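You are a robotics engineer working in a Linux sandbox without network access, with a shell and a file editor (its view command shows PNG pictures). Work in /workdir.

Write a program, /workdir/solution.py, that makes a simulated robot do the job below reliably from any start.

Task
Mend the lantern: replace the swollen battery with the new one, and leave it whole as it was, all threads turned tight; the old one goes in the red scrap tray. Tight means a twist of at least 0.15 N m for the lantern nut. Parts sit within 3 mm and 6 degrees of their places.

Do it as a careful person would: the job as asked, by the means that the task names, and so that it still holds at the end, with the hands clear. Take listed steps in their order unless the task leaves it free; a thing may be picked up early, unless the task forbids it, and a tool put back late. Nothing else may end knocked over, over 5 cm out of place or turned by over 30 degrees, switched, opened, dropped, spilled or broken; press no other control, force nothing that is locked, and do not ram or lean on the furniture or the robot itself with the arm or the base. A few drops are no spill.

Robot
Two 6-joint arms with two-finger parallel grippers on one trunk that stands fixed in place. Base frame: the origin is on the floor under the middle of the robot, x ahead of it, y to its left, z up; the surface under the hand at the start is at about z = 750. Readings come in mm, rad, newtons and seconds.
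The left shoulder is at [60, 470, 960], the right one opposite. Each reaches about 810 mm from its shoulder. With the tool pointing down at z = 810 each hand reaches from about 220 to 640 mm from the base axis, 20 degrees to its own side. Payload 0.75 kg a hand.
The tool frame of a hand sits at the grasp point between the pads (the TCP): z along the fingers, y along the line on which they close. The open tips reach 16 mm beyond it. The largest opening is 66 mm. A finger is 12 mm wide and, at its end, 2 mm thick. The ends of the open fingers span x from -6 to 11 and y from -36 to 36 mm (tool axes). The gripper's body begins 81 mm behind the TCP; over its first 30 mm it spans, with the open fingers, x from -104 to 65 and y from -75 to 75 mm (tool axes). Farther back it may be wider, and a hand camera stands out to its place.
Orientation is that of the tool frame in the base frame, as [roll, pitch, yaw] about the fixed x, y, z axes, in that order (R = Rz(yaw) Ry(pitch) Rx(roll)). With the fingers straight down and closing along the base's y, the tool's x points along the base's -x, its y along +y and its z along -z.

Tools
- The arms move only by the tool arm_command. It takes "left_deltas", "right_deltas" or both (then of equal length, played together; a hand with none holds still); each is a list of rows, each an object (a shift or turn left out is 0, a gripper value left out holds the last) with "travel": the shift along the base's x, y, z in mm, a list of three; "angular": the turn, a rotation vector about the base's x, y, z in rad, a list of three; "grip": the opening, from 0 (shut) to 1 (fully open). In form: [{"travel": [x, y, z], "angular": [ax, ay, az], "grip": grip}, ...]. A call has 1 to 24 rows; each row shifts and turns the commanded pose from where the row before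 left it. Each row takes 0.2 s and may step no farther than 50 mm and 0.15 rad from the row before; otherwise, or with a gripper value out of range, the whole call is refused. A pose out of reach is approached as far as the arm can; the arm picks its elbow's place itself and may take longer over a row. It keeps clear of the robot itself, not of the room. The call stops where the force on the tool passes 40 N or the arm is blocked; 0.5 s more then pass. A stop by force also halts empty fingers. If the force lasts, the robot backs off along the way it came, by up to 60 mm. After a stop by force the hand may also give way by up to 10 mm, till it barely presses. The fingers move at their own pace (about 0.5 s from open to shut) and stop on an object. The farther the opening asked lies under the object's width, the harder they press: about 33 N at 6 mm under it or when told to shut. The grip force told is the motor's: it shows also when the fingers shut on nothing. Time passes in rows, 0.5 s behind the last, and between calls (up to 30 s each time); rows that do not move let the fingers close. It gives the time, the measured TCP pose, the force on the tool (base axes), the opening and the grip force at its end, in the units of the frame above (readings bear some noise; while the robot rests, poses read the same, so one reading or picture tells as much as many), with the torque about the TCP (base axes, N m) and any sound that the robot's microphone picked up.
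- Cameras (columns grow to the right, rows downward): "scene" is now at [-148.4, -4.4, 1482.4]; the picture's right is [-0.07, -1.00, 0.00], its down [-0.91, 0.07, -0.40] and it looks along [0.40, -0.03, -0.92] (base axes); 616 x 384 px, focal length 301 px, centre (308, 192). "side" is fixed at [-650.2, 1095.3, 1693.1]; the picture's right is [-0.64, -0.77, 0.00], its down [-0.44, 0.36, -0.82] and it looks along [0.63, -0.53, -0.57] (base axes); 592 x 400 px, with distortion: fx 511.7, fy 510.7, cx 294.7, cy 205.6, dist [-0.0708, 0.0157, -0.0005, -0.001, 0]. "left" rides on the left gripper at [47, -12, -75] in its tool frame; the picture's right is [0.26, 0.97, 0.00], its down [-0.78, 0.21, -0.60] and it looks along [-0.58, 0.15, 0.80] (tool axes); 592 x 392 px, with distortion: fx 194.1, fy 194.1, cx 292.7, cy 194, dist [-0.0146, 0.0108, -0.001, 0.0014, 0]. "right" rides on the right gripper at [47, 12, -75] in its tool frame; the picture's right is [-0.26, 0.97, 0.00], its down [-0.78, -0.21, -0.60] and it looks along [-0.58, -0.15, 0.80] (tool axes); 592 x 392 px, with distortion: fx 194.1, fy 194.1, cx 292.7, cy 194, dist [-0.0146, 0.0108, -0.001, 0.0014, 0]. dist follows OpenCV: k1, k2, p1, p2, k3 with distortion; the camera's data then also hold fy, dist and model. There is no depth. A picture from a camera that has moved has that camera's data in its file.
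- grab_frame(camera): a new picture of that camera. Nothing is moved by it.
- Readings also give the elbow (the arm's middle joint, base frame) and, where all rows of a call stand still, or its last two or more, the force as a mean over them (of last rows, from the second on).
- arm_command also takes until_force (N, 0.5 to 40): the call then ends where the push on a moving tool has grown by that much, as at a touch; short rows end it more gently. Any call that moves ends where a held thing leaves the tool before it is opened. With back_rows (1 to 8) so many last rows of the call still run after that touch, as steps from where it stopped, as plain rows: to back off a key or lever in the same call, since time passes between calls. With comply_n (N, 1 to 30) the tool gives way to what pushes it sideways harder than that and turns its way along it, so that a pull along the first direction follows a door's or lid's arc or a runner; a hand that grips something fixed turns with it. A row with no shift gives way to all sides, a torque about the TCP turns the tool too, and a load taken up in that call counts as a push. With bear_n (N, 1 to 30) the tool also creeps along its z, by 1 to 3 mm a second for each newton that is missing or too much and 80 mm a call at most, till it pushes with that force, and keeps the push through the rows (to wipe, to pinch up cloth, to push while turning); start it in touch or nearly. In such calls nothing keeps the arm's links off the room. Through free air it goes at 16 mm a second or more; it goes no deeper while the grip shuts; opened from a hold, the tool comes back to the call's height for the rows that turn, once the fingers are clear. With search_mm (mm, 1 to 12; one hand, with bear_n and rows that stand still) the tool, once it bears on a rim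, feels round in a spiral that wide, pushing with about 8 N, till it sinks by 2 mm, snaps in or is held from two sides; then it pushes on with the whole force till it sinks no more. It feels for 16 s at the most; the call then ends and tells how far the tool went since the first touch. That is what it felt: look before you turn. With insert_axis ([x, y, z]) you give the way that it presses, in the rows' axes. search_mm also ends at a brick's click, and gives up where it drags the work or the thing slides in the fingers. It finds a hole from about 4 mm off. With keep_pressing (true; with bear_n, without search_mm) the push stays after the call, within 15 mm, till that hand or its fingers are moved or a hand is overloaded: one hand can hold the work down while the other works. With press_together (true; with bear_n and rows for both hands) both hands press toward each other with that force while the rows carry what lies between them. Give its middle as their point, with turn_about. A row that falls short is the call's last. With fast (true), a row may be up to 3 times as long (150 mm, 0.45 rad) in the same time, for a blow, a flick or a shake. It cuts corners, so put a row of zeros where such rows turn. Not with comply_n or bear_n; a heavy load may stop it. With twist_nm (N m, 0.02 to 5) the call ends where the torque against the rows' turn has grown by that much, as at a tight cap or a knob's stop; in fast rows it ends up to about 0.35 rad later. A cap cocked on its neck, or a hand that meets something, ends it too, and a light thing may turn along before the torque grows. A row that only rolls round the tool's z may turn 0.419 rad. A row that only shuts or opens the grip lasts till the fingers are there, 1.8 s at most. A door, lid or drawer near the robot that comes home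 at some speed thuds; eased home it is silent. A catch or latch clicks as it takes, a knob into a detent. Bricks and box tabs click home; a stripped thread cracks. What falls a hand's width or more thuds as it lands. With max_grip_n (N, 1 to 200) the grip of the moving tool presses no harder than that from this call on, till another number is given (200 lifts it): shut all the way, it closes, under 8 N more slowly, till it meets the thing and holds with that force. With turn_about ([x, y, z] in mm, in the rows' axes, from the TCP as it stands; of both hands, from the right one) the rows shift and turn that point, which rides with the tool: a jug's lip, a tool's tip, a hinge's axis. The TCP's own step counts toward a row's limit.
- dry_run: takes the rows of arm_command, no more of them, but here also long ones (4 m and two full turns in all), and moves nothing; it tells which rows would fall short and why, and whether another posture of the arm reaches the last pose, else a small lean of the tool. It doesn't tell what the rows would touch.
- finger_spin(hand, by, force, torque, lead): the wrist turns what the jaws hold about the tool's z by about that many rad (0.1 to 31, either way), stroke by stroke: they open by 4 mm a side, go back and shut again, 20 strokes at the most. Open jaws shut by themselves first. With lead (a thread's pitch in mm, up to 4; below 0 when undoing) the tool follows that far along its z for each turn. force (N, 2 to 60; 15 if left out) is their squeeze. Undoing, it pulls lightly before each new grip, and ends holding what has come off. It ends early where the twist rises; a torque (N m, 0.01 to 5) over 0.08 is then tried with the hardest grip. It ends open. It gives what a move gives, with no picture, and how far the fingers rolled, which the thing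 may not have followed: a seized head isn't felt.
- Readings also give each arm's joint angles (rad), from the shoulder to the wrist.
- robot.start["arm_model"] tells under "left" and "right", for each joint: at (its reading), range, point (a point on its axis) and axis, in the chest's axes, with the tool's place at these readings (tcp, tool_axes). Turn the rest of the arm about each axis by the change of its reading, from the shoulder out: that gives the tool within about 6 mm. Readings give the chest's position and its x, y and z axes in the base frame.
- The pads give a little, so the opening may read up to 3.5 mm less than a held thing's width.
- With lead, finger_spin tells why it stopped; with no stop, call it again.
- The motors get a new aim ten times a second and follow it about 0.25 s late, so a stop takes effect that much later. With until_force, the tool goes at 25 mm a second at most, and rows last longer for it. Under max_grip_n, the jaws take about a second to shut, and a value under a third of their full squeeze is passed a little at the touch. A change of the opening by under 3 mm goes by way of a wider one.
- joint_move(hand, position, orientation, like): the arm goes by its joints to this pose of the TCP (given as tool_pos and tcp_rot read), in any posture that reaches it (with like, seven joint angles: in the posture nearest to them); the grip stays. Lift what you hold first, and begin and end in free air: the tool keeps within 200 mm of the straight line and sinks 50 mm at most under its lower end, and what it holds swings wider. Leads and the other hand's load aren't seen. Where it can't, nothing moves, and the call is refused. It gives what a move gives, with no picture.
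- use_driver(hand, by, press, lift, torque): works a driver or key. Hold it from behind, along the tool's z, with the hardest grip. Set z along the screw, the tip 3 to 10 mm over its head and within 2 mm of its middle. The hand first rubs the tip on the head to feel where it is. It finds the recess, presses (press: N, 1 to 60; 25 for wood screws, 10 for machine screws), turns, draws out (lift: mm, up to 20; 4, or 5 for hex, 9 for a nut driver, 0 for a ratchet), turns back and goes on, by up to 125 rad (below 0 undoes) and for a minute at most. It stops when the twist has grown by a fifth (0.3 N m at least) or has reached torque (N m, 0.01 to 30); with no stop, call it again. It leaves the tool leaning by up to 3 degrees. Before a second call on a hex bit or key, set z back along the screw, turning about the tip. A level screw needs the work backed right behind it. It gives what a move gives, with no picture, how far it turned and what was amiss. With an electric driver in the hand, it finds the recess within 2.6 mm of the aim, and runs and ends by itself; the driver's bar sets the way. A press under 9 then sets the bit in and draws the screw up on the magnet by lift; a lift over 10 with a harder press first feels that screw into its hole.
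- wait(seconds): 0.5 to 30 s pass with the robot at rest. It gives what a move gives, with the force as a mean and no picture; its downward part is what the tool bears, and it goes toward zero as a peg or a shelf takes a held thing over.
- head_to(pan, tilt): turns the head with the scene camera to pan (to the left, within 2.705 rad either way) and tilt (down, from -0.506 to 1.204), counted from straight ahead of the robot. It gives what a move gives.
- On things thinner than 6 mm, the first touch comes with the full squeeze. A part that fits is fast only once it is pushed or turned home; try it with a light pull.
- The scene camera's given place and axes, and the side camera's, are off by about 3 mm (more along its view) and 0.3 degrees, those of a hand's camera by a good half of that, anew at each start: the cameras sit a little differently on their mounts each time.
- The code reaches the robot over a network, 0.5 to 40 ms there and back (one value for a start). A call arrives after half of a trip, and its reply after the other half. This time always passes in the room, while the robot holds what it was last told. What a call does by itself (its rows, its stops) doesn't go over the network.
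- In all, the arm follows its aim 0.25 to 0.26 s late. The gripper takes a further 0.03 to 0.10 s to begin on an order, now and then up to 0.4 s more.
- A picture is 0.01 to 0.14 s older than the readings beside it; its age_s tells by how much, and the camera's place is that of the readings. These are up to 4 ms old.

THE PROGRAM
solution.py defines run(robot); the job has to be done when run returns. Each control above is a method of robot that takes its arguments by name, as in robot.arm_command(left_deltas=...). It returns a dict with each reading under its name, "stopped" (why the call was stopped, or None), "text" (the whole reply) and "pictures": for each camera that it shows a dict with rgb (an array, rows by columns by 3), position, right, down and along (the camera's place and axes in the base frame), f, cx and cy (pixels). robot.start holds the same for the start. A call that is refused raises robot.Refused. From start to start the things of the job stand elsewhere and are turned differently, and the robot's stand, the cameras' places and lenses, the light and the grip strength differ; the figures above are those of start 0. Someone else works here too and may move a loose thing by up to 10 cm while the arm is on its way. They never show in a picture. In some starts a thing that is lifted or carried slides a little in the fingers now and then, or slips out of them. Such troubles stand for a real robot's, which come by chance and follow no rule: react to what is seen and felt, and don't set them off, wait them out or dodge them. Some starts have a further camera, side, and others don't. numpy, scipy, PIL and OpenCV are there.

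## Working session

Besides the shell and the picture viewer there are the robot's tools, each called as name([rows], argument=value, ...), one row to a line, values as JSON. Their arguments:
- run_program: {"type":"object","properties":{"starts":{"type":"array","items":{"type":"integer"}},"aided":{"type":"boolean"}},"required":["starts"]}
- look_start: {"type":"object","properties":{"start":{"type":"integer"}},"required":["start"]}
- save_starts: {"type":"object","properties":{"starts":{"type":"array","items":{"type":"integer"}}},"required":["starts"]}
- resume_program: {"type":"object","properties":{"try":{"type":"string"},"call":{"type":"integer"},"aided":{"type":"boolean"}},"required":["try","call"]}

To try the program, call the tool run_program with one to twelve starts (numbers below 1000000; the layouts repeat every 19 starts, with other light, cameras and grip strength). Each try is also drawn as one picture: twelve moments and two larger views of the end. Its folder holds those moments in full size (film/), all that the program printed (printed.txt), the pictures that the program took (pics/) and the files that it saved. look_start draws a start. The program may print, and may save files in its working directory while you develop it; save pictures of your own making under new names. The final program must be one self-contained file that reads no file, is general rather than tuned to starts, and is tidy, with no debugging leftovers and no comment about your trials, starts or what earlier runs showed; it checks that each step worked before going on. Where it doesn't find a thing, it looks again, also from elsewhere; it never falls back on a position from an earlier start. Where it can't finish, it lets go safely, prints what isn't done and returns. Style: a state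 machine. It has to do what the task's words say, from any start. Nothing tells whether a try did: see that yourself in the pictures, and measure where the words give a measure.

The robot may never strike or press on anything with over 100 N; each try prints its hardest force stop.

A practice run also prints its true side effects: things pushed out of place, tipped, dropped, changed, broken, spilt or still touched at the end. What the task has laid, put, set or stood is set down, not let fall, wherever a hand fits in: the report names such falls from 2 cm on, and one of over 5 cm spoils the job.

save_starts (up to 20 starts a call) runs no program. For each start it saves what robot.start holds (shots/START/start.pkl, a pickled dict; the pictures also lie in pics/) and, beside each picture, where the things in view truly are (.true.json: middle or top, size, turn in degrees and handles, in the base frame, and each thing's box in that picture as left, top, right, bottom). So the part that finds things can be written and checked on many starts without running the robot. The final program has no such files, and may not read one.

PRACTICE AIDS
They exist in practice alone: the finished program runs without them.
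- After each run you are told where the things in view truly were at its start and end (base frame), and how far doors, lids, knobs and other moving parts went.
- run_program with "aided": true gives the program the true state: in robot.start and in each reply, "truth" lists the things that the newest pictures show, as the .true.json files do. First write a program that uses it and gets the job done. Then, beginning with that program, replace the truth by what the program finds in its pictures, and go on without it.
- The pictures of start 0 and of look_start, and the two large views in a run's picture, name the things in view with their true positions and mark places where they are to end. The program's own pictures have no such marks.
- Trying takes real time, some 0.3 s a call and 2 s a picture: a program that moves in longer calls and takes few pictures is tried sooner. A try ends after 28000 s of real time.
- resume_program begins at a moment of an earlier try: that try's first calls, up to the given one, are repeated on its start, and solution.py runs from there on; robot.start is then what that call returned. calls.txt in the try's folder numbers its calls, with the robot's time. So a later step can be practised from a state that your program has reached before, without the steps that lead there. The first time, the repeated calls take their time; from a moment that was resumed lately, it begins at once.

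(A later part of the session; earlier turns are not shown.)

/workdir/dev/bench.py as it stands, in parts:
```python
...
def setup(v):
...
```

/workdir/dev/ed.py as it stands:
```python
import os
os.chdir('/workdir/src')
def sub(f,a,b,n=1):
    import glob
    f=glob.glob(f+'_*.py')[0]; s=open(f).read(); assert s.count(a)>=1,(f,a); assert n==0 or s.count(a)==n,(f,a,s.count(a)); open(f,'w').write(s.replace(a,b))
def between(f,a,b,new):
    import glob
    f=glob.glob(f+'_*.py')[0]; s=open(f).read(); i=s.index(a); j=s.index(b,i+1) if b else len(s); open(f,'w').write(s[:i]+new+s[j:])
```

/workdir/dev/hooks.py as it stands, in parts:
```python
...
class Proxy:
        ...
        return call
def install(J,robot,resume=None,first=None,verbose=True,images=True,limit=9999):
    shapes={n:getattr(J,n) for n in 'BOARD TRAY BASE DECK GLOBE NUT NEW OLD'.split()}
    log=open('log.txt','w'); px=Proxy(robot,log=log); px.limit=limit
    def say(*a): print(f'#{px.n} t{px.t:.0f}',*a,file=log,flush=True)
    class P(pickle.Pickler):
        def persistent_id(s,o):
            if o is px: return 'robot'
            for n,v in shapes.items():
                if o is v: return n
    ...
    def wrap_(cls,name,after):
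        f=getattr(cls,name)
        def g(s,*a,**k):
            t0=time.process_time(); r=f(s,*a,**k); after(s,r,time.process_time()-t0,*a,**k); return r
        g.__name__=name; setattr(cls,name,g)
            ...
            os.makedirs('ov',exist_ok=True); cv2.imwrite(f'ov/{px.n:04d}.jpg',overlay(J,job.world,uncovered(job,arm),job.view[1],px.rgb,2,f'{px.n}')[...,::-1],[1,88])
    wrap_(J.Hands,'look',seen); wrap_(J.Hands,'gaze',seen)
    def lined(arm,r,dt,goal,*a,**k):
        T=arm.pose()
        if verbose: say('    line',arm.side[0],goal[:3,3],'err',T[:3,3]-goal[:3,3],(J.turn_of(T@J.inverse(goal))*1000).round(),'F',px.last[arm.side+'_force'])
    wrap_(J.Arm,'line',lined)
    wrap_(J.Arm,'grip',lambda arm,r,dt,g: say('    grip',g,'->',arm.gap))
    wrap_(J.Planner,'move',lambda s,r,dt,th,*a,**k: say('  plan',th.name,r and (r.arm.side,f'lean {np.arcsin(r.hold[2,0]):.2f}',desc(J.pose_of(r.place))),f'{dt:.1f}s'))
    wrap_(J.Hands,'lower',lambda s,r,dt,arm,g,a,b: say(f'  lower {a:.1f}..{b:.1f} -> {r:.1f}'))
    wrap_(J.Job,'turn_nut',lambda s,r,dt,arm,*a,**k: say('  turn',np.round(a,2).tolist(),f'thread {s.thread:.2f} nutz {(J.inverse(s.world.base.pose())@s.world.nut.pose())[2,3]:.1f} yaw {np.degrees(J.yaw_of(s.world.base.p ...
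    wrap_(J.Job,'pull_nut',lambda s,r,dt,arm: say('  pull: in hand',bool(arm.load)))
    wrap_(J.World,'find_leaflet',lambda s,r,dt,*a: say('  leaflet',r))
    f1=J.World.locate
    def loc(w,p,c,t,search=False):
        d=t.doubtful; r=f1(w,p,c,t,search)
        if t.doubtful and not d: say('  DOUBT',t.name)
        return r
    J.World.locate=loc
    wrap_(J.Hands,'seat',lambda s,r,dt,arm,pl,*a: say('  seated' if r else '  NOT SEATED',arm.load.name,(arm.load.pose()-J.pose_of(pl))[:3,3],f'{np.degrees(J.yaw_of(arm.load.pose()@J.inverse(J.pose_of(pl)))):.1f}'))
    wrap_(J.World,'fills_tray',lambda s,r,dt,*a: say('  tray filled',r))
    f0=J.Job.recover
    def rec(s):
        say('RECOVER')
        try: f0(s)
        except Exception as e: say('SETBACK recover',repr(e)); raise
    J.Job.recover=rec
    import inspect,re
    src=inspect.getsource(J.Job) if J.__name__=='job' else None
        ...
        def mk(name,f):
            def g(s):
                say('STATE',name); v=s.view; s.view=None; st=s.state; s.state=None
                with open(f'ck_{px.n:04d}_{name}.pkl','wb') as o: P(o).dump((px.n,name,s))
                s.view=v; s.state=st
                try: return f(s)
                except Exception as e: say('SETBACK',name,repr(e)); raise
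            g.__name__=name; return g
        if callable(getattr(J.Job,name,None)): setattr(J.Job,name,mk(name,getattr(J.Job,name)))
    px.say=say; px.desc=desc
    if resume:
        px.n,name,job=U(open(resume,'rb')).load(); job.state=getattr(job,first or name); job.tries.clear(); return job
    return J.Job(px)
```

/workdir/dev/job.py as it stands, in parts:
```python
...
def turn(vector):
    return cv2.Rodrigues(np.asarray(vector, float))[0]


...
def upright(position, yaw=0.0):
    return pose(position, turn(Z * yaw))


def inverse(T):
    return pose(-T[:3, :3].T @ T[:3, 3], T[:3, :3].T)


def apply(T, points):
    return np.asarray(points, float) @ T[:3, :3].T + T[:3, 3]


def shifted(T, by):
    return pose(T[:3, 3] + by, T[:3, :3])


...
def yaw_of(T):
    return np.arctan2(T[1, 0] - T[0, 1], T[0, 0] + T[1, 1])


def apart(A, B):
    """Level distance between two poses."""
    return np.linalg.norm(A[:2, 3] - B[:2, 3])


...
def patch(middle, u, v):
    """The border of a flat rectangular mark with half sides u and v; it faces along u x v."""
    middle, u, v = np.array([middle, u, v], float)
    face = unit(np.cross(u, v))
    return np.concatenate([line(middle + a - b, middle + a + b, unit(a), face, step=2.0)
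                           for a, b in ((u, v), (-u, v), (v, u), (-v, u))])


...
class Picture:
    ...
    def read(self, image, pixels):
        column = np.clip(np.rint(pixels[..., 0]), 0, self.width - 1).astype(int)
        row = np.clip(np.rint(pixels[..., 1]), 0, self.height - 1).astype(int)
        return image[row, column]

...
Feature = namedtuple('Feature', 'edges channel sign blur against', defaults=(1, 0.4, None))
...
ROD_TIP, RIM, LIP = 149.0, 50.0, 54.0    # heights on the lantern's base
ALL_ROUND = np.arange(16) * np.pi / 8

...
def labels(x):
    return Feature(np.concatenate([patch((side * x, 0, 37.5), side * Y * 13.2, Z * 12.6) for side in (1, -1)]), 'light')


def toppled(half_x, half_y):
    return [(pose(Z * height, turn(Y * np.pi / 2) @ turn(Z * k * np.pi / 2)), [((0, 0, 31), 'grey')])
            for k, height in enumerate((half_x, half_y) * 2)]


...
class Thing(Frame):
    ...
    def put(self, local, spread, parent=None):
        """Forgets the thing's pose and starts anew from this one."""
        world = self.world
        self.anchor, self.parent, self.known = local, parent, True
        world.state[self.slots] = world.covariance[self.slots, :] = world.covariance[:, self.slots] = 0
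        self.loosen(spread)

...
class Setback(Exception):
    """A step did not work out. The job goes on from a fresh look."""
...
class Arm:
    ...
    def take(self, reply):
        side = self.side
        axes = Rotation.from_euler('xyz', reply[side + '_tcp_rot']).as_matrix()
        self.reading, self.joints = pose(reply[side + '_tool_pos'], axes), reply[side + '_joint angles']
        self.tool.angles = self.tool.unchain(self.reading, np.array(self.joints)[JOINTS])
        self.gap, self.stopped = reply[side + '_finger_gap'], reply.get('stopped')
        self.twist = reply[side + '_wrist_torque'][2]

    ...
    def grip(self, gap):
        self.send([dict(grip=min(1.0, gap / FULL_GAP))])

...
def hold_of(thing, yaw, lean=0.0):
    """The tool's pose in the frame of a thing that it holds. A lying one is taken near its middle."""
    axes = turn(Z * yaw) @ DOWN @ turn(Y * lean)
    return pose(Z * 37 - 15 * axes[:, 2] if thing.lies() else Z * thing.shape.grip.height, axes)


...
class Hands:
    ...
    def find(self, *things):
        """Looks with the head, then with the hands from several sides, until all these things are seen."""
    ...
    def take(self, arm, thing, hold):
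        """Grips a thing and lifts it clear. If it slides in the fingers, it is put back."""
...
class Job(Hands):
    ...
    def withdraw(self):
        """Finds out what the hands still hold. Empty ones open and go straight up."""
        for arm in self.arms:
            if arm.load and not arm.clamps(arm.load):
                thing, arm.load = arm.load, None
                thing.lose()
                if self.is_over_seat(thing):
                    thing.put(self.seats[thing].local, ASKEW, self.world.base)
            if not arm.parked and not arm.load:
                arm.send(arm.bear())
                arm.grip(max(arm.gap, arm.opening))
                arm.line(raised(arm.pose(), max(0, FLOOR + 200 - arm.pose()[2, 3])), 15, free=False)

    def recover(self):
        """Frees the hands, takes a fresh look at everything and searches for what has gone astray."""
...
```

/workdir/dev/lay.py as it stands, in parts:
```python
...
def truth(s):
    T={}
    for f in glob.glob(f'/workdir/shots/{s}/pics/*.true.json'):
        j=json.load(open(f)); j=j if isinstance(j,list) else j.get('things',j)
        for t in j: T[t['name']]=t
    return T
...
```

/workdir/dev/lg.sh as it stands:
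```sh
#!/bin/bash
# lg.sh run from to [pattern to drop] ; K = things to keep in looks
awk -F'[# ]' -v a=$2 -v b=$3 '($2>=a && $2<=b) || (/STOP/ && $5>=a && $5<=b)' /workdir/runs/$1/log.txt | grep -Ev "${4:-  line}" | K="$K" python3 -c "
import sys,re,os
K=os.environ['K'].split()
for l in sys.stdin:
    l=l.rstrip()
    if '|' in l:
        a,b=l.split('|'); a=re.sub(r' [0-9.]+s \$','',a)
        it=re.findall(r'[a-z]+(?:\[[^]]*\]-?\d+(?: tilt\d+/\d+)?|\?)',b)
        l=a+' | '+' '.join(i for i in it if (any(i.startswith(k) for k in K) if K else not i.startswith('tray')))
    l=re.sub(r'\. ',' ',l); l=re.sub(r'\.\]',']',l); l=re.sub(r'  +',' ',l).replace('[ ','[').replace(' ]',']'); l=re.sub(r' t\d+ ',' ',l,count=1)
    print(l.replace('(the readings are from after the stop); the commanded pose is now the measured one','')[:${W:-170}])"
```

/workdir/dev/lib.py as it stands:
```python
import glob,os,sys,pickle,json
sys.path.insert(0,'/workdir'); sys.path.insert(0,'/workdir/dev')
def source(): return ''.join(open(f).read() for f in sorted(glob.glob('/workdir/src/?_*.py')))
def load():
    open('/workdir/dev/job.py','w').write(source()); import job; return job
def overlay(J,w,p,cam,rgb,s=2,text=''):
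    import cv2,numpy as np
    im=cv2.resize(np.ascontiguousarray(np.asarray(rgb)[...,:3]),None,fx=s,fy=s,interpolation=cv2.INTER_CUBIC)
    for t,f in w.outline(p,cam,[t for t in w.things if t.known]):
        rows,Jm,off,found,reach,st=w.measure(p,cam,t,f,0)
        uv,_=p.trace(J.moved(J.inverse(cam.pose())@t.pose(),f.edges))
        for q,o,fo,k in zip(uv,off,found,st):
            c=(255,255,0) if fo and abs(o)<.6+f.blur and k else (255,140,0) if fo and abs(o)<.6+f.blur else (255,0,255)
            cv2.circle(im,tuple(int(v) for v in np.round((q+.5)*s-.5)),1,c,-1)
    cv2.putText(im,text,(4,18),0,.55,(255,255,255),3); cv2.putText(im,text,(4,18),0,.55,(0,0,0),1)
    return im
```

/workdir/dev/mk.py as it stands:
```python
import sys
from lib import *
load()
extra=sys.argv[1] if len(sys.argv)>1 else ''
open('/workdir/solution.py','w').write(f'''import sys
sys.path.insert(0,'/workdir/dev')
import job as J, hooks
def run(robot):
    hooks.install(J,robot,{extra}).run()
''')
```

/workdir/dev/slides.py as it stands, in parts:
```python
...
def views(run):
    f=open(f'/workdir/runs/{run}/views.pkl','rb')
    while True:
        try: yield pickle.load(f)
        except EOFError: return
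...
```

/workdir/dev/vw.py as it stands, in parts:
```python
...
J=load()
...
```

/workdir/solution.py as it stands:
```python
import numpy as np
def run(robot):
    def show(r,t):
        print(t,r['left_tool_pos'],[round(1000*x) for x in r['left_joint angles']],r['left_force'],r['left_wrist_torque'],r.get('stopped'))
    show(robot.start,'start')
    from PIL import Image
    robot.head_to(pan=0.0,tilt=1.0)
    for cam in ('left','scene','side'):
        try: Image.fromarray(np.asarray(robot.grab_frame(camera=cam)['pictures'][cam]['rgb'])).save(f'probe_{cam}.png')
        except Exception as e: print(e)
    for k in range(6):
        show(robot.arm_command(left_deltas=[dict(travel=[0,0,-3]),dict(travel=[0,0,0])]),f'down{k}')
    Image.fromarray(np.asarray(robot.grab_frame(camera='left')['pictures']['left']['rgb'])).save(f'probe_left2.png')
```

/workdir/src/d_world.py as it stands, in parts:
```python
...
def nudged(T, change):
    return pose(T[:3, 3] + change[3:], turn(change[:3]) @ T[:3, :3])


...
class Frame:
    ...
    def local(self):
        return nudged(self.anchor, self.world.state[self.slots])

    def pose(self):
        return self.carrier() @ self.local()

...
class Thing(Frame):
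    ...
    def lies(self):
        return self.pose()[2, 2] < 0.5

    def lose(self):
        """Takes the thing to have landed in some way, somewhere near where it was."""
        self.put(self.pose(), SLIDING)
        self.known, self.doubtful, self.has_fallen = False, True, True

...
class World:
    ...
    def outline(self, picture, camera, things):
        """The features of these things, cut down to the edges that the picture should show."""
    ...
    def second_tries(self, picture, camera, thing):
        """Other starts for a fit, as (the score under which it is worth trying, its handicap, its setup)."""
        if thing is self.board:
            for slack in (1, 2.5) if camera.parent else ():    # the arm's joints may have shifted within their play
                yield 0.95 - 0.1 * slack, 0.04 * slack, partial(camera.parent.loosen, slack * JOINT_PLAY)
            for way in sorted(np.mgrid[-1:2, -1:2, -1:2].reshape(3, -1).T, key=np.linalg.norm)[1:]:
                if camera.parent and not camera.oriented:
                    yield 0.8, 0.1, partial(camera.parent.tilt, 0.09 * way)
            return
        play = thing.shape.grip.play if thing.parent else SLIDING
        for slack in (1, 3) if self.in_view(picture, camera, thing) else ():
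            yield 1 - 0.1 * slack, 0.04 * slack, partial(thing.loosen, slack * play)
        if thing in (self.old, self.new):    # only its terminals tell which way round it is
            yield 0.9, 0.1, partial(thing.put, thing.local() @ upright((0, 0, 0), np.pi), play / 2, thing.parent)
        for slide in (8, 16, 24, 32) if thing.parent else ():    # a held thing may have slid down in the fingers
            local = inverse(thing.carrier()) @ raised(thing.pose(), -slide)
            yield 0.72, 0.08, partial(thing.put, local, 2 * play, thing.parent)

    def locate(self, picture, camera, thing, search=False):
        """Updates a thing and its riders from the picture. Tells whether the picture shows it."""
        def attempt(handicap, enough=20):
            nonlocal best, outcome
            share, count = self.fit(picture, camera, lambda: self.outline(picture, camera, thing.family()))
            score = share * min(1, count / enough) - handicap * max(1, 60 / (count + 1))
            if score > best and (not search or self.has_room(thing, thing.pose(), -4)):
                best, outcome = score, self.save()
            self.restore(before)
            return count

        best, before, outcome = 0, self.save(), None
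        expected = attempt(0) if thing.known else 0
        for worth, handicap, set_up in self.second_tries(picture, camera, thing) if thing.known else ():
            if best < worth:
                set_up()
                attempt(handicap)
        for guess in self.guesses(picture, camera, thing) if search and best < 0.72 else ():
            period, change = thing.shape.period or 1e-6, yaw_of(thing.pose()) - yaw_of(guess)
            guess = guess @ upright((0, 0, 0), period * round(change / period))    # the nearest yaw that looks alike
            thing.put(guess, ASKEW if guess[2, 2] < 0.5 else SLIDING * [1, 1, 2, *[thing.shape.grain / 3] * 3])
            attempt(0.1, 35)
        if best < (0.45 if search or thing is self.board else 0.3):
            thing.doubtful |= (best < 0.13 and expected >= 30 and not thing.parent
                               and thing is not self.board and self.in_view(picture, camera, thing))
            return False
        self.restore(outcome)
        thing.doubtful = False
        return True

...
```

```bash
cd /workdir/dev; python - <<'E'
from ed import *
sub('c','''def toppled(half_x, half_y):
    return [(pose(Z * height, turn(Y * np.pi / 2) @ turn(Z * k * np.pi / 2)), [((0, 0, 31), 'grey')])
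            for k, height in enumerate((half_x, half_y) * 2)]
''','''def toppled(*half_widths):
    return [(pose(Z * height, turn(Y * np.pi / 2) @ turn(Z * k * np.pi / 2)), [((0, 0, 31), 'grey')])
            for k, height in enumerate(half_widths)]
''')
sub('d','''        if thing in (self.old, self.new):    # only its terminals tell which way round it is
            yield 0.9, 0.1, partial(thing.put, thing.local() @ upright((0, 0, 0), np.pi), play / 2, thing.parent)
''','''        for axis in ((X, Y, Z) if thing.lies() else (Z,)) if thing in (self.old, self.new) else ():
            flip = pose(Z * 31, turn(axis * np.pi)) @ pose(Z * -31)    # a battery's outline is the same either way round
            yield 0.9, 0.1, partial(thing.put, thing.local() @ flip, play / 2, thing.parent)
''')
sub('d','''            thing.put(guess, ASKEW if guess[2, 2] < 0.5 else SLIDING * [1, 1, 2, *[thing.shape.grain / 3] * 3])
            attempt(0.1, 35)
''','''            lies, strayed = guess[2, 2] < 0.5, thing.has_fallen * min(1, apart(guess, thing.pose()) / 250)
            thing.put(guess, ASKEW if lies else SLIDING * [1, 1, 2, *[thing.shape.grain / 3] * 3])
            attempt(0.1 + 0.15 * strayed, 100 if lies else 35)
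''')
sub('h','''        thing.lose()
        self.find(thing)
''','''        thing.lose()
        self.find(thing)
        world.locate(*self.view, thing)
''')
E
cat > t_lie.py <<'E'
from bench import *
import time
np.set_printoptions(linewidth=200,suppress=True,precision=1)
for v in views('017_start17'):
    if 309<=v['n']<=348 or v['n'] in (12,286,288):
        w,p,cam,held=setup(v); t=w.new; t.lose(); t0=time.time()
        r=w.locate(p,cam,t,True); r and w.locate(p,cam,t); T=t.pose()
        print(v['n'],r,J.apply(T,[0,0,32]),(T[:3,2]*100).round(),(T[:3,0]*100).round(),np.round(w.fit(p,cam,lambda:w.outline(p,cam,[t])),2),f'{time.time()-t0:.1f}s')
E
OMP_NUM_THREADS=1 python t_lie.py
python - <<'E'
import re
s=open('/workdir/dev/hooks.py').read()
s=s.replace("images=True,limit=9999):","images=True,limit=9999,drops=None,chance=0,moves=None):")
s=s.replace("    px.say=say;","""    # practice troubles: drops={'new':[(lift,kick),..]} lets a thing go during its next lifts; moves={'state':[(thing,dx,dy,dyaw)]} shifts the belief
    rng=np.random.default_rng(int(abs(robot.start['right_force'][0]*1000+robot.start['right_tool_pos'][0]*10))); drops={k:list(v) for k,v in (drops or {}).items()}; armed={}; count=[0]
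    send0=J.Arm.send
    def send(arm,rows):
        t=arm.load
        if not t: armed.pop(arm.side,None); return send0(arm,rows)
        key=[k for k in 'nut globe deck new old'.split() if getattr(t.world,k) is t][0]
        if arm.side not in armed:
            plan=drops[key].pop(0) if drops.get(key) else (rng.uniform(20,110),rng.uniform(0,12)) if rng.random()<chance and count[0]<3 else None
            armed[arm.side]=plan and (arm.reading[2,3]+plan[0],plan[1],plan[0])
        plan=armed[arm.side]
        if plan:
            z=arm.reading[2,3]+np.cumsum([r.get('travel',[0,0,0])[2] for r in rows]); far=np.cumsum([np.hypot(*r.get('travel',[0,0,0])[:2]) for r in rows])
            k=np.flatnonzero((z>plan[0]+12)|(far>70))
            if len(k):
                k=k[0]; armed[arm.side]=None; count[0]+=1; a=rng.uniform(0,7); over=t.world.base.known and J.apart(t.pose(),t.world.base.pose())<40 and far[k]<70
                kick=np.array([np.cos(a),np.sin(a),0])*plan[1]*(not over)
                rest=rows[k+1:]; rows=[dict(r) for r in rows[:k+1]]; rows[k]['travel']=(rows[k].get('travel',0*kick)+kick).tolist(); rows[k]['grip']=min(1,(arm.gap+7)/66)
                for r in rest[::-1]: arm.command=J.pose(arm.command[:3,3]-r.get('travel',[0,0,0]),J.turn(-np.array(r.get('angular',[0,0,0]),float))@arm.command[:3,:3])
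                arm.command=J.shifted(arm.command,kick)
                send0(arm,rows+[J.STILL,J.STILL]); send0(arm,[dict(grip=0)])
                say('PRACTICE DROP',key,f'lift {arm.reading[2,3]-plan[0]+plan[2]:.0f} far {far[k]:.0f}'); raise J.Setback('practice drop')
        return send0(arm,rows)
    if drops or chance: J.Arm.send=send
    px.moves=moves or {}
    px.say=say;""")
s=s.replace("""                s.view=v; s.state=st
""","""                s.view=v; s.state=st
                for th,dx,dy,dyaw in px.moves.pop(name,[]):
                    th=getattr(s.world,th); th.anchor=J.nudged(th.anchor,np.array([0,0,dyaw,dx,dy,0.])); say('PRACTICE MOVE',th.name)
""")
s=s.replace("""    wrap_(J.World,'fills_tray'""","""    def truly(t):
        tr=px.truth.get(t.name); return tr and (tr.get('centre'),'yaw',tr.get('yaw'),'tilt',tr.get('tilt'))
    wrap_(J.Job,'retrieve',lambda s,r,dt,t: say('RETRIEVED',t.name,t.parent and t.parent.name,J.apply(t.pose(),[0,0,32 if 'batt' in t.name else 0]),'axis',(t.pose()[:3,2]*100).round(),'truly',truly(t)))
    wrap_(J.Hands,'peer',lambda s,r,dt,t,*a: say('  peer',t.name,r and (t.local()[:3,3],round(J.yaw_of(t.local()),2)),'truly',truly(t)))
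    wrap_(J.World,'fills_tray'""")
open('/workdir/dev/hooks.py','w').write(s)
E
ls ../runs/017_start17/ck*
```

```text
286 True [372.8  21.4 788. ] [  0.   0. 100.] [ 97. -26.  -0.] [ 0.7 92. ] 4.2s
288 True [372.9  21.7 788. ] [  0.  -0. 100.] [ 97. -25.  -0.] [  0.8 122. ] 2.3s
309 True [317.4  31.6 767.2] [ 92. -40.  -0.] [   1.    2. -100.] [  0.7 104. ] 3.6s
311 True [317.4  31.7 767.2] [ 92. -40.  -0.] [   1.    2. -100.] [  0.7 104. ] 3.6s
313 True [329.8  27.5 766.2] [-92.  40.  -2.] [   2.    0. -100.] [  0.7 114. ] 3.4s
315 True [327.   26.2 766.3] [-92.  39.  -1.] [   1.    0. -100.] [  0.7 112. ] 4.0s
318 True [318.5  31.8 768.4] [ 91. -42.  -0.] [  -2.   -4. -100.] [  0.7 112. ] 3.7s
324 True [329.   27.5 766.5] [-91.  41.  -3.] [   2.   -2. -100.] [  0.9 113. ] 2.8s
330 True [328.4  26.9 767.8] [-91.  42.  -1.] [   1.   -1. -100.] [ 0.7 99. ] 5.7s
336 True [328.2  26.9 768.7] [-91.  41.  -1.] [  -1.   -4. -100.] [  1. 113.] 4.1s
342 False [375.4  17.9 788. ] [  0.   0. 100.] [ 97. -25.   0.] [0. 0.] 2.0s
348 True [328.5  27.8 768.1] [-91.  41.  -0.] [   0.   -0. -100.] [  0.9 108. ] 1.0s
../runs/017_start17/ck_0000_survey.pkl
../runs/017_start17/ck_0013_unscrew_nut.pkl
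../runs/017_start17/ck_0136_remove_globe.pkl
../runs/017_start17/ck_0166_remove_deck.pkl
../runs/017_start17/ck_0199_find_old_battery.pkl
../runs/017_start17/ck_0203_scrap_old_battery.pkl
../runs/017_start17/ck_0281_fit_new_battery.pkl
../runs/017_start17/ck_0377_fit_new_battery.pkl
../runs/017_start17/ck_0408_fit_new_battery.pkl
../runs/017_start17/ck_0439_fit_new_battery.pkl
../runs/017_start17/ck_0470_fit_new_battery.pkl
../runs/017_start17/ck_0501_fit_new_battery.pkl
../runs/017_start17/ck_0532_fit_new_battery.pkl
```

```bash
cd /workdir/dev; python - <<'E'
from ed import *
sub('c','enumerate(half_widths)]','enumerate(half_widths * 2)]')
sub('d','''            flip = pose(Z * 31, turn(axis * np.pi)) @ pose(Z * -31)    # a battery's outline is the same either way round
''','''            flip = pose(Z * LABEL, turn(axis * np.pi)) @ pose(Z * -LABEL)    # a label is the same either way round
''')
sub('c','''    return Feature(np.concatenate([patch((side * x, 0, 37.5), side * Y * 13.2, Z * 12.6) for side in (1, -1)]), 'light')
''','''    faces = [patch((side * x, 0, LABEL), side * Y * 13.2, Z * 12.6) for side in (1, -1)]
    return Feature(np.concatenate(faces), 'light')
''')
sub('c','''ALL_ROUND =''','''LABEL = 37.5    # the height of a battery label's middle
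ALL_ROUND =''')
E
OMP_NUM_THREADS=1 python t_lie.py; python mk.py "resume='/workdir/runs/017_start17/ck_0281_fit_new_battery.pkl', limit=520"; grep -n "" ../runs/017_start17/calls.txt | sed -n 278,286p
```

```text
286 True [372.8  21.4 788. ] [  0.   0. 100.] [ 97. -26.  -0.] [ 0.7 92. ] 6.0s
288 True [372.9  21.7 788. ] [  0.  -0. 100.] [ 97. -25.  -0.] [  0.8 122. ] 3.6s
309 True [327.7  27.  767.3] [-92.  40.  -0.] [ -1.  -1. 100.] [ 1. 61.] 5.9s
311 True [327.7  27.1 767.3] [-92.  40.  -0.] [ -1.  -1. 100.] [ 1. 61.] 5.8s
313 True [329.6  27.3 766.3] [-93.  37.  -2.] [ -2.  -0. 100.] [  0.8 114. ] 5.4s
315 True [326.7  26.2 766.8] [-92.  38.  -0.] [ -0.  -1. 100.] [  0.8 113. ] 6.1s
318 True [329.3  25.6 766.2] [-91.  41.  -2.] [  0.   4. 100.] [  0.6 158. ] 5.3s
324 True [329.   27.5 766.5] [-91.  41.  -3.] [ -2.   2. 100.] [  0.9 113. ] 4.2s
330 True [328.4  26.9 767.8] [-91.  42.  -1.] [   1.   -1. -100.] [ 0.7 99. ] 7.8s
336 True [328.2  26.9 768.7] [-91.  41.  -1.] [  1.   4. 100.] [  1. 113.] 6.6s
342 False [375.4  17.9 788. ] [  0.   0. 100.] [ 97. -25.   0.] [0. 0.] 3.4s
348 True [328.5  27.8 768.1] [-91.  41.  -0.] [ -0.   0. 100.] [  0.9 108. ] 1.4s
278:278 363.6 s arm_command
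279:279 364.6 s arm_command
280:280 366.5 s arm_command
281:281 366.5 s grab_frame
282:282 369.4 s arm_command
283:283 371.9 s arm_command
284:284 372.7 s joint_move
285:285 376.5 s arm_command
286:286 376.5 s grab_frame
```

resume_program(try="017_start17", call=281, aided=true)

```text
start 17: the program crashed; ended at 389 s after 15 calls; force stops 0; side effects: none; picture: runs/019_start17/film.png
truly, at the start (base frame, mm): lantern base middle [341.0, 246.0, 830.0], turned -112.0 degrees; new battery middle [367.0, 24.0, 789.0], turned -15.0 degrees; lantern deck middle [342.0, 245.0, 845.0], turned -112.0 degrees; lantern globe middle [342.0, 245.0, 864.0], turned -112.0 degrees; lantern nut middle [342.0, 245.0, 906.0], turned -112.0 degrees; red scrap tray inside top [385.0, -129.0, 754.0], turned -98.0 degrees; short stand iron plug middle [537.0, -480.0, 801.0], turned 90.0 degrees; spring stand iron plug middle [537.0, -540.0, 801.0], turned 90.0 degrees; iron strip switch middle [536.0, -425.0, 781.0], turned to -12.0 degrees (shut -12.0, open 12.0); spring stand iron cord middle [671.0, -448.0, 780.0]; worn green sponge middle [668.0, -362.0, 780.0]; short stand iron cord middle [681.0, -463.0, 771.0]; flux brush middle [691.0, -489.0, 770.0], turned -85.0 degrees; blue repair board middle [353.0, 210.0, 754.0], turned -90.0 degrees; spare led board middle [720.0, -401.0, 793.0], turned -93.0 degrees; bottle cap middle [766.0, -292.0, 913.0], turned -90.0 degrees
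truly, at the end (base frame, mm): lantern base middle [333.0, 246.0, 830.0], turned -111.0 degrees; new battery middle [368.0, 23.0, 788.0], turned -14.0 degrees; lantern deck middle [403.0, 120.0, 795.0], turned -90.0 degrees; lantern globe middle [413.0, 339.0, 790.0], turned -89.0 degrees; lantern nut middle [274.0, 108.0, 764.0], turned -5.0 degrees; swollen battery middle [389.0, -125.0, 786.0], turned -142.0 degrees; red scrap tray inside top [386.0, -129.0, 754.0], turned -98.0 degrees; red scrap tray middle [386.0, -129.0, 765.0], turned -98.0 degrees; tweezers middle [529.0, 72.0, 755.0], turned 76.0 degrees; tweezer leaf middle [531.0, 59.0, 754.0], turned to -0.0 degrees (shut 0.0, open 4.0); blue repair board middle [353.0, 210.0, 754.0], turned -90.0 degrees; red probe lead middle [555.0, 162.0, 753.0]; red test probe middle [594.0, 146.0, 755.0], turned 97.0 degrees; desoldering pump middle [656.0, -75.0, 763.0], turned -173.0 degrees; bridge rectifier middle [662.0, 60.0, 752.0], turned -98.0 degrees; empty bulb housing middle [600.0, -172.0, 769.0], turned 71.0 degrees
truly, parts that move: iron strip switch turns from -12 (shut) to 12 (open) degrees: -12 at the start, -12 to -12 on the way, -12 at the end; tweezer leaf turns from 0 (shut) to 4 (open) degrees: -0 at the start, -0 to -0 on the way, -0 at the end; pump release button slides from 0 (shut) to 3 (open) mm: -0 at the start, -0 to -0 on the way, -0 at the end
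Traceback (most recent call last):
  File "solution.py", line 5, in run
    hooks.install(J,robot,resume='/workdir/runs/017_start17/ck_0281_fit_new_battery.pkl', limit=520).run()
    ~~~~~~~~~~~~~~~~~~~~~~~~~~~~~~~~~~~~~~~~~~~~~~~~~~~~~~~~~~~~~~~~~~~~~~~~~~~~~~~~~~~~~~~~~~~~~~~~~~~~^^
  File "/workdir/dev/job.py", line 1455, in run
    self.state, shaken = self.state(), False
                         ~~~~~~~~~~^^
  File "/workdir/dev/hooks.py", line 102, in g
    try: return f(s)
                ~^^^
  File "/workdir/dev/job.py", line 1512, in fit_new_battery
    self.put_on(self.world.new)
    ~~~~~~~~~~~^^^^^^^^^^^^^^^^
  File "/workdir/dev/job.py", line 1589, in put_on
    self.deliver(thing, [(5 * bool(yaw), seat._replace(local=seat.local @ upright((0, 0, 0), yaw)))
    ~~~~~~~~~~~~^^^^^^^^^^^^^^^^^^^^^^^^^^^^^^^^^^^^^^^^^^^^^^^^^^^^^^^^^^^^^^^^^^^^^^^^^^^^^^^^^^^
  File "/workdir/dev/job.py", line 1412, in deliver
    if self.carry(thing, lambda: places):
       ~~~~~~~~~~^^^^^^^^^^^^^^^^^^^^^^^
  File "/workdir/dev/job.py", line 1390, in carry
    self.take(arm, thing, move.hold)
    ~~~~~~~~~^^^^^^^^^^^^^^^^^^^^^^^
  File "/workdir/dev/job.py", line 1311, in take
    self.reach_round(arm, thing, hold)
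    ~~~~~~~~~~~~~~~~^^^^^^^^^^^^^^^^^^
  File "/workdir/dev/job.py", line 1296, in reach_round
    if self.lower(arm, goal(), 22, 0, 8) > 8:
       ~~~~~~~~~~^^^^^^^^^^^^^^^^^^^^^^^
  File "/workdir/dev/hooks.py", line 50, in g
    t0=time.process_time(); r=f(s,*a,**k); after(s,r,time.process_time()-t0,*a,**k); return r
                                           ~~~~~^^^^^^^^^^^^^^^^^^^^^^^^^^^^^^^^^^^
TypeError: install.<locals>.<lambda>() takes 7 positional arguments but 8 were given
```

```bash
cd /workdir/dev; sed -i "s/lambda s,r,dt,arm,g,a,b: say(f'  lower/lambda s,r,dt,arm,g,a,b,*c: say(f'  lower/" hooks.py; grep -n "'lower'" hooks.py; python mk.py "resume='/workdir/runs/017_start17/ck_0281_fit_new_battery.pkl', limit=520"; cat ../solution.py; ls ../runs | tail -3; grep -n "LABEL\|has_fallen" ../src/* | cut -c1-140
```

```text
69:    wrap_(J.Hands,'lower',lambda s,r,dt,arm,g,a,b,*c: say(f'  lower {a:.1f}..{b:.1f} -> {r:.1f}'))
import sys
sys.path.insert(0,'/workdir/dev')
import job as J, hooks
def run(robot):
    hooks.install(J,robot,resume='/workdir/runs/017_start17/ck_0281_fit_new_battery.pkl', limit=520).run()
017_start33
018_start16
019_start17
../src/c_shapes.py:27:LABEL = 37.5    # the height of a battery label's middle
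../src/c_shapes.py:36:    faces = [patch((side * x, 0, LABEL), side * Y * 13.2, Z * 12.6) for side in (1, -1)]
../src/d_world.py:53:    known = doubtful = has_fallen = False
../src/d_world.py:85:        self.known, self.doubtful, self.has_fallen = False, True, True
../src/d_world.py:229:        for rest, marks in [(np.eye(4), top.marks), *shape.falls * thing.has_fallen]:
../src/d_world.py:243:            if (len(best) < 4 + 4 * thing.has_fallen and score > 0.15
../src/d_world.py:280:            flip = pose(Z * LABEL, turn(axis * np.pi)) @ pose(Z * -LABEL)    # a label is the same either way round
../src/d_world.py:306:            lies, strayed = guess[2, 2] < 0.5, thing.has_fallen * min(1, apart(guess, thing.pose()) / 250)
```

resume_program(try="017_start17", call=281, aided=true)

```text
start 17: the program ran to its end; ended at 697 s after 239 calls; force stops 0; side effects: ln nut is still touched; picture: runs/020_start17/film.png
truly, at the start (base frame, mm): lantern base middle [341.0, 246.0, 830.0], turned -112.0 degrees; new battery middle [367.0, 24.0, 789.0], turned -15.0 degrees; lantern deck middle [342.0, 245.0, 845.0], turned -112.0 degrees; lantern globe middle [342.0, 245.0, 864.0], turned -112.0 degrees; lantern nut middle [342.0, 245.0, 906.0], turned -112.0 degrees; red scrap tray inside top [385.0, -129.0, 754.0], turned -98.0 degrees; short stand iron plug middle [537.0, -480.0, 801.0], turned 90.0 degrees; spring stand iron plug middle [537.0, -540.0, 801.0], turned 90.0 degrees; iron strip switch middle [536.0, -425.0, 781.0], turned to -12.0 degrees (shut -12.0, open 12.0); spring stand iron cord middle [671.0, -448.0, 780.0]; worn green sponge middle [668.0, -362.0, 780.0]; short stand iron cord middle [681.0, -463.0, 771.0];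 flux brush middle [691.0, -489.0, 770.0], turned -85.0 degrees; blue repair board middle [353.0, 210.0, 754.0], turned -90.0 degrees; spare led board middle [720.0, -401.0, 793.0], turned -93.0 degrees; bottle cap middle [766.0, -292.0, 913.0], turned -90.0 degrees
truly, at the end (base frame, mm): lantern base middle [336.0, 246.0, 830.0], turned -112.0 degrees; new battery middle [347.0, 269.0, 793.0], turned -113.0 degrees; lantern deck middle [337.0, 245.0, 845.0], turned -113.0 degrees; lantern globe middle [337.0, 245.0, 864.0], turned -113.0 degrees; lantern nut middle [337.0, 245.0, 906.0], turned 110.0 degrees; swollen battery middle [389.0, -125.0, 786.0], turned -142.0 degrees; red scrap tray inside top [386.0, -129.0, 754.0], turned -98.0 degrees; blue repair board middle [353.0, 209.0, 754.0], turned -90.0 degrees; red probe lead middle [555.0, 162.0, 753.0]; black probe lead middle [596.0, 269.0, 754.0]; tweezers middle [529.0, 72.0, 755.0], turned 76.0 degrees; tweezer leaf middle [531.0, 59.0, 754.0], turned to -0.0 degrees (shut 0.0, open 4.0); red test probe middle [594.0, 146.0, 755.0], turned 97.0 degrees; black tester clip middle [596.0, 360.0, 755.0], turned -56.0 degrees; faulty led board middle [637.0, 262.0, 778.0], turned -104.0 degrees; amber screwdriver middle [664.0, 193.0, 757.0], turned -151.0 degrees
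truly, parts that move: iron strip switch turns from -12 (shut) to 12 (open) degrees: -12 at the start, -12 to -12 on the way, -12 at the end; tweezer leaf turns from 0 (shut) to 4 (open) degrees: -0 at the start, -0 to -0 on the way, -0 at the end; pump release button slides from 0 (shut) to 3 (open) mm: -0 at the start, -0 to -0 on the way, -0 at the end
```

```bash
cd /workdir; R=$(ls runs | tail -1); echo $R; K="new" W=170 dev/lg.sh $R 295 520 | head -90
```

```text
020_start17
#295 lower 22.0..0.0 -> 0.4
#296 look l [372.9 21 823.3] y-15.1 t11.6 g43.1 | new[4.9 -1.3 0]-1
#297 grip 0 -> 33.2
#299 look l [373.5 20.5 843.2] y-14.7 t11.6 g33.2 | new[5.3 -1.3 0.3]-0
#299 plan new battery ('left', 'lean -0.20', '[350.6 270.9 761] y-111.2 t0.0') 0.0s
#302 look l [348.2 269.7 996.2] y-111.6 t11.9 g33.2 | new[6.7 -0.3 0.4]-0 tilt1/1
#304 look l [350.2 268.2 883.5] y-111.9 t11.6 g33.2 | new[7.3 -0.4 0.6]-0
#318 lower 57.0..-10.0 -> 0.1
#319 look l [351.4 270.1 828.3] y-111.8 t11.7 g33.2 | new[7.5 -0.7 0.5]-1
#319 seated new battery [0.7 -0.5 0.5] 0.0
#321 grip 43 -> 43.1
#323 look l [353.3 270 868.5] y-111.7 t11.9 g43.1 | new[6.3 -0.2 0.2]-0
#323 STATE fit_deck
#323 plan lantern deck ('left', 'lean -0.40', '[341 245.5 806] y68.5 t0.0') 0.0s
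#326 look l [410.9 118.1 948.6] y0.2 t23.1 g38.1 | new[6.4 -0.1 0.5]-0
#328 look l [409.1 118.9 870] y-0.2 t22.8 g38.1 | new[6.4 -0.1 0.5]-0
#334 lower 22.0..0.0 -> 1.1
#335 look l [410.6 118.1 829] y0.2 t23.3 g38.1 | new[6.3 -0.1 0.5]-0
#337 grip 0 -> 21.1
#339 look l [409.2 119.1 848.2] y-0.0 t23.0 g21.1 | new[6.3 -0.1 0.5]-0
#339 plan lantern deck ('left', 'lean -0.40', '[341.1 245.5 806] y68.7 t0.0') 0.0s
#342 look l [342.9 245.7 999.6] y-21.2 t23.6 g21.1 | new[6.3 -0.1 0.4]-0
#344 look l [342 246.1 985.5] y-21.7 t23.0 g21.1 | new[6.3 -0.1 0.4]-0
#369 lower 106.0..-10.0 -> 0.2
#370 look l [344.2 243.6 878.4] y-21.8 t24.5 g21.1 | new[7 -0.9 0.4]-1 tilt1/0
#370 seated lantern deck [1.3 -0.5 0.9] -0.6
#372 grip 38 -> 38.1
#374 look l [345.3 242.2 917.2] y-21.7 t24.4 g38.1 | new[6.9 -0.9 0.4]-1
#374 STATE fit_globe
#374 plan lantern globe ('left', 'lean 0.00', '[341.6 244.8 830] y68.3 t0.0') 0.0s
#377 look l [421.2 337.6 944.9] y-0.1 t0.3 g66.0 | new[7.2 -0.6 0.4]-0
#379 look l [421.9 337.8 860.1] y-0.3 t0.0 g66.0 | new[7.2 -0.6 0.4]-0
#384 lower 22.0..0.0 -> -0.5
#385 look l [420.6 336.9 820.7] y-0.6 t0.1 g66.0 | new[7.2 -0.6 0.4]-0
#389 grip 0 -> 55.2
#391 look l [423.5 337.3 841.6] y-0.4 t0.3 g55.2 | new[7.2 -0.6 0.4]-0
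#391 plan lantern globe ('left', 'lean -0.01', '[341.9 244.9 830] y68.6 t0.0') 0.0s
#394 look l [341 243.5 990.1] y-21.7 t0.3 g55.2 | new[10.3 -1.8 0.4]-1
#398 look l [345.2 243.9 977.3] y-22.0 t0.2 g55.2 | new[10 -1.7 0.4]-1
#414 lower 82.0..-10.0 -> -0.2
#415 look l [346.7 242.7 896.1] y-22.1 t1.1 g55.2 | new[9.6 -1.1 0.4]-1 tilt1/0
#415 seated lantern globe [2.1 -1.1 -0.4] 0.1
#417 grip 66 -> 66.0
#419 look l [347.6 243.8 935.7] y-22.3 t1.1 g66.0 | new[6.1 -0.2 0.4]0
#419 STATE start_nut
#422 look l [280 107.7 944.3] y-45.9 t0.3 g38.1 | new[6.1 -0.1 0.4]0
#424 look l [280.5 110 815.4] y-46.1 t0.2 g38.1 | new[6.1 0.1 0.4]0
#430 lower 22.0..0.0 -> 0.5
#431 look l [280.6 107.8 775.9] y-46.0 t0.2 g38.1 | new[6.1 0.3 0.4]0
#432 grip 0 -> 26.4
#434 look l [280.8 107.4 795] y-46.0 t0.2 g26.4 | new[6.1 0.3 0.4]0
#437 look l [342.7 247.5 945.8] y113.2 t0.6 g26.4 | new[6.1 0.2 0.4]-0
#441 look l [341.6 246.4 931.9] y113.0 t0.1 g26.4 | new[6.2 0.1 0.4]-0
#445 lower 8.0..-4.0 -> -1.0
#446 look l [342.4 246.1 923.1] y113.1 t0.3 g26.4 | new[7.2 0.1 0.4]-0
#446 seated lantern nut [-0.2 0.4 -1.1] 0.3
#447 turn [-5.3, 4.0] thread 0.84 nutz 147.5 yaw 68.6 gap 26.4 tq 0.09
#450 look l [342.6 245.1 929.7] y169.7 t0.9 g26.4 | new[7.8 -1.2 -0.8]-0 tilt1/2
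#452 lower 7.5..-2.0 -> 0.1
#452 pull: in hand False
#452 STATE screw_nut
#454 grip 56.0 -> 56.4
#457 look l [344.5 244.7 926.6] y112.9 t0.5 g56.4 | new[8.2 -0.6 0.4]-0
#459 grip 0 -> 26.4
#460 turn [-5.3, 10.0] thread 1.69 nutz 146.7 yaw 68.7 gap 26.4 tq 0.09
#462 grip 56.0 -> 56.4
#465 look l [346.6 244.7 925.4] y113.0 t0.2 g56.4 | new[7.4 -0.8 0.4]-0
#468 grip 0 -> 26.4
#469 turn [-5.3, 10.0] thread 2.53 nutz 145.9 yaw 68.7 gap 26.4 tq 0.01
#471 grip 56.0 -> 56.4
#474 look l [346.8 244.8 926.3] y113.0 t0.2 g56.4 | new[7 -0.7 0.4]-0
#476 look l [342.9 245.1 919.8] y113.1 t0.2 g56.4 | new[7 -0.7 0.4]-0
#477 grip 0 -> 26.7
#478 turn [-5.3, 10.0] thread 3.37 nutz 145.0 yaw 68.6 gap 26.7 tq 0.04
#480 grip 56.0 -> 55.8
#483 look l [345.3 245.2 923.5] y112.9 t0.3 g55.8 | new[7.1 -0.5 0.4]-0
#485 grip 0 -> 26.7
#486 turn [-5.3, 10.0] thread 4.22 nutz 144.1 yaw 68.4 gap 26.7 tq 0.07
#488 grip 56.0 -> 55.8
#491 look l [345.3 244.8 922.7] y112.8 t0.4 g55.8 | new[6.8 -0.7 0.4]-1
#493 grip 0 -> 26.7
#494 turn [-5.3, 10.0] thread 5.06 nutz 143.2 yaw 68.2 gap 26.4 tq 0.05
#494 STATE tighten_nut
#496 grip 56.0 -> 55.5
#499 look l [346.1 244.7 921.9] y112.9 t0.4 g55.5 | new[7.1 0.1 0.4]-0
#501 grip 0 -> 26.4
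#502 turn [-0.6, 14.0] thread 5.15 nutz 143.1 yaw 67.8 gap 26.4 tq 0.06
#503 turn [-0.6, 14.0] thread 5.25 nutz 143.0 yaw 67.8 gap 26.4 tq 0.03
#504 turn [-0.6, 14.0] thread 5.34 nutz 142.9 yaw 67.8 gap 26.4 tq 0.03
#505 turn [-0.6, 14.0] thread 5.44 nutz 142.8 yaw 67.8 gap 26.4 tq 0.01
```

```bash
cd /workdir/dev; python - <<'E'
s=open('hooks.py').read()
if 'slipped' not in s:
    s=s.replace("drops=None,chance=0,moves=None):","drops=None,chance=0,moves=None,slipped=None):")
    s=s.replace("job.tries.clear(); return job","""job.tries.clear()
        if slipped:
            side,key,px.n=slipped; arm=getattr(job,side); t=getattr(job.world,key)
            for a in job.arms: a.take(robot.start); a.command=a.reading; a.parked=a is not arm
            t.put(J.inverse(J.hold_of(t,0)),J.GRIPPED,arm.tool); arm.load=t; arm.opening=t.shape.grip.opening
            job.recover()
        return job""")
    open('hooks.py','w').write(s)
E
grep -n "slipped" hooks.py | cut -c1-150; python mk.py "resume='/workdir/runs/017_start17/ck_0281_fit_new_battery.pkl', slipped=('left','new',301), limit=420"
```

```text
25:def install(J,robot,resume=None,first=None,verbose=True,images=True,limit=9999,drops=None,chance=0,moves=None,slipped=None):
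134:        if slipped:
135:            side,key,px.n=slipped; arm=getattr(job,side); t=getattr(job.world,key)
```

resume_program(try="017_start17", call=301, aided=true)

```text
start 17: the program ran to its end; ended at 542 s after 119 calls; force stops 0; side effects: ln globe is still touched; picture: runs/021_start17/film.png
truly, at the start (base frame, mm): lantern base middle [341.0, 246.0, 830.0], turned -112.0 degrees; new battery middle [367.0, 24.0, 789.0], turned -15.0 degrees; lantern deck middle [342.0, 245.0, 845.0], turned -112.0 degrees; lantern globe middle [342.0, 245.0, 864.0], turned -112.0 degrees; lantern nut middle [342.0, 245.0, 906.0], turned -112.0 degrees; red scrap tray inside top [385.0, -129.0, 754.0], turned -98.0 degrees; short stand iron plug middle [537.0, -480.0, 801.0], turned 90.0 degrees; spring stand iron plug middle [537.0, -540.0, 801.0], turned 90.0 degrees; iron strip switch middle [536.0, -425.0, 781.0], turned to -12.0 degrees (shut -12.0, open 12.0); spring stand iron cord middle [671.0, -448.0, 780.0]; worn green sponge middle [668.0, -362.0, 780.0]; short stand iron cord middle [681.0, -463.0, 771.0]; flux brush middle [691.0, -489.0, 770.0], turned -85.0 degrees; blue repair board middle [353.0, 210.0, 754.0], turned -90.0 degrees; spare led board middle [720.0, -401.0, 793.0], turned -93.0 degrees; bottle cap middle [766.0, -292.0, 913.0], turned -90.0 degrees
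truly, at the end (base frame, mm): lantern base middle [334.0, 246.0, 830.0], turned -111.0 degrees; new battery middle [344.0, 269.0, 793.0], turned -111.0 degrees; lantern deck middle [334.0, 245.0, 845.0], turned -111.0 degrees; lantern globe middle [337.0, 245.0, 888.0], turned -111.0 degrees; lantern nut middle [274.0, 108.0, 764.0], turned -5.0 degrees; swollen battery middle [389.0, -125.0, 786.0], turned -142.0 degrees; red scrap tray inside top [386.0, -129.0, 754.0], turned -98.0 degrees; blue repair board middle [353.0, 209.0, 754.0], turned -90.0 degrees; red probe lead middle [555.0, 162.0, 753.0]; red tester clip middle [584.0, 302.0, 755.0], turned -98.0 degrees; black probe lead middle [596.0, 269.0, 754.0]; red probe plug middle [595.0, 274.0, 754.0], turned -98.0 degrees; tweezers middle [529.0, 72.0, 755.0], turned 76.0 degrees; tweezer leaf middle [531.0, 59.0, 754.0], turned to -0.0 degrees (shut 0.0, open 4.0); red test probe middle [594.0, 146.0, 755.0], turned 97.0 degrees; faulty led board middle [637.0, 262.0, 778.0], turned -104.0 degrees
truly, parts that move: iron strip switch turns from -12 (shut) to 12 (open) degrees: -12 at the start, -12 to -12 on the way, -12 at the end; tweezer leaf turns from 0 (shut) to 4 (open) degrees: -0 at the start, -0 to -0 on the way, -0 at the end; pump release button slides from 0 (shut) to 3 (open) mm: -0 at the start, -0 to -0 on the way, -0 at the end
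```

```bash
cd /workdir; R=$(ls runs | tail -1); echo $R; K="new" W=190 dev/lg.sh $R 301 420 | head -70
```

```text
021_start17
#301 RECOVER
#306 look head | 
#306 STATE fit_new_battery
#306 plan new battery ('left', 'lean 0.00', '[350.6 270.9 761] y-111.3 t0.0') 0.0s
#308 look l [352.6 270 1104.6] y-111.2 t0.4 g33.2 | new[6.8 -0.5 -0.2]-0 tilt10/10
#310 look l [350.5 269.6 889.1] y-112.0 t10.1 g33.2 | new[6.5 -0.7 -0.3]-0 tilt1/0
#326 lower 57.0..-10.0 -> -0.4
#327 look l [350.1 269.7 831.4] y-112.0 t10.5 g33.2 | new[7.3 -1 0.3]-0
#327 seated new battery [-0 -1 0.3] -0.4
#329 grip 43 -> 43.1
#331 look l [351.7 267.4 873.6] y-112.5 t10.5 g43.1 | new[7.5 -0.5 0.1]-1
#331 STATE fit_deck
#331 plan lantern deck ('left', 'lean -0.40', '[340.8 245.6 806] y68.9 t0.0') 0.0s
#334 look l [408.4 116.6 946.5] y0.1 t23.0 g38.1 | new[7.5 -0.5 0.3]-0
#336 look l [406.2 120.2 867.3] y-0.2 t22.9 g38.1 | new[7.5 -0.5 0.3]-0
#343 lower 22.0..0.0 -> -1.4
#344 look l [408.7 118.9 826.3] y0.3 t22.9 g38.1 | new[7.5 -0.5 0.3]-0
#345 grip 0 -> 21.1
#347 look l [409.4 117.6 846.5] y0.2 t22.8 g21.1 | new[6.5 -0.5 0.3]-0
#347 plan lantern deck ('left', 'lean -0.40', '[340.9 245.5 806] y68.8 t0.0') 0.0s
#350 look l [341.2 245.8 996.5] y-20.6 t23.6 g21.1 | new[6.4 -0.5 0.3]-1
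#354 look l [340.7 245.8 980.6] y-21.0 t22.6 g21.1 | new[6.4 -0.5 0.3]-1
#380 lower 106.0..-10.0 -> 0.0
#381 look l [343.5 243.6 876.6] y-21.1 t24.4 g21.1 | new[7.3 -0.6 0.3]-1 tilt1/0
#381 seated lantern deck [1.4 -0.5 0.3] 0.0
#383 grip 38 -> 38.1
#385 look l [345.2 242.8 918] y-21.2 t24.5 g38.1 | new[7.2 -0.5 0.3]-1
#385 STATE fit_globe
#385 plan lantern globe ('left', 'lean 0.00', '[341.4 244.5 830] y68.4 t0.0') 0.0s
#388 look l [420.9 337.6 946.6] y-0.4 t0.2 g66.0 | new[7.6 -0.2 0.3]-1
#390 look l [422 337.4 860.8] y-0.3 t0.1 g66.0 | new[7.6 -0.2 0.3]-1
#395 lower 22.0..0.0 -> -0.3
#396 look l [421.9 337.6 820.7] y-0.2 t0.2 g66.0 | new[7.4 -0.3 0.3]-1
#397 grip 0 -> 54.9
#399 look l [423.4 336.4 841.1] y-0.3 t0.3 g54.9 | new[7.4 -0.3 0.3]-1
#399 plan lantern globe ('left', 'lean -0.00', '[341.7 244.7 830] y68.5 t0.0') 0.0s
#402 look l [340 243.4 992.9] y-21.6 t0.3 g54.9 | new[10.5 -1.6 0.3]-1
#404 look l [344.4 242.1 976] y-21.4 t0.2 g54.9 | new[10.2 -1.6 0.3]-1
```

```bash
cd /workdir/dev; cat > final.py <<'E'
from lib import *
load(); s=source(); open('/workdir/solution.py','w').write(s)
print(len(s.splitlines()),'lines; too long:',[k+1 for k,l in enumerate(s.splitlines()) if len(l)>120])
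E
python final.py; cp -r ../src ../src_v4
```

```text
1762 lines; too long: [1271]
```

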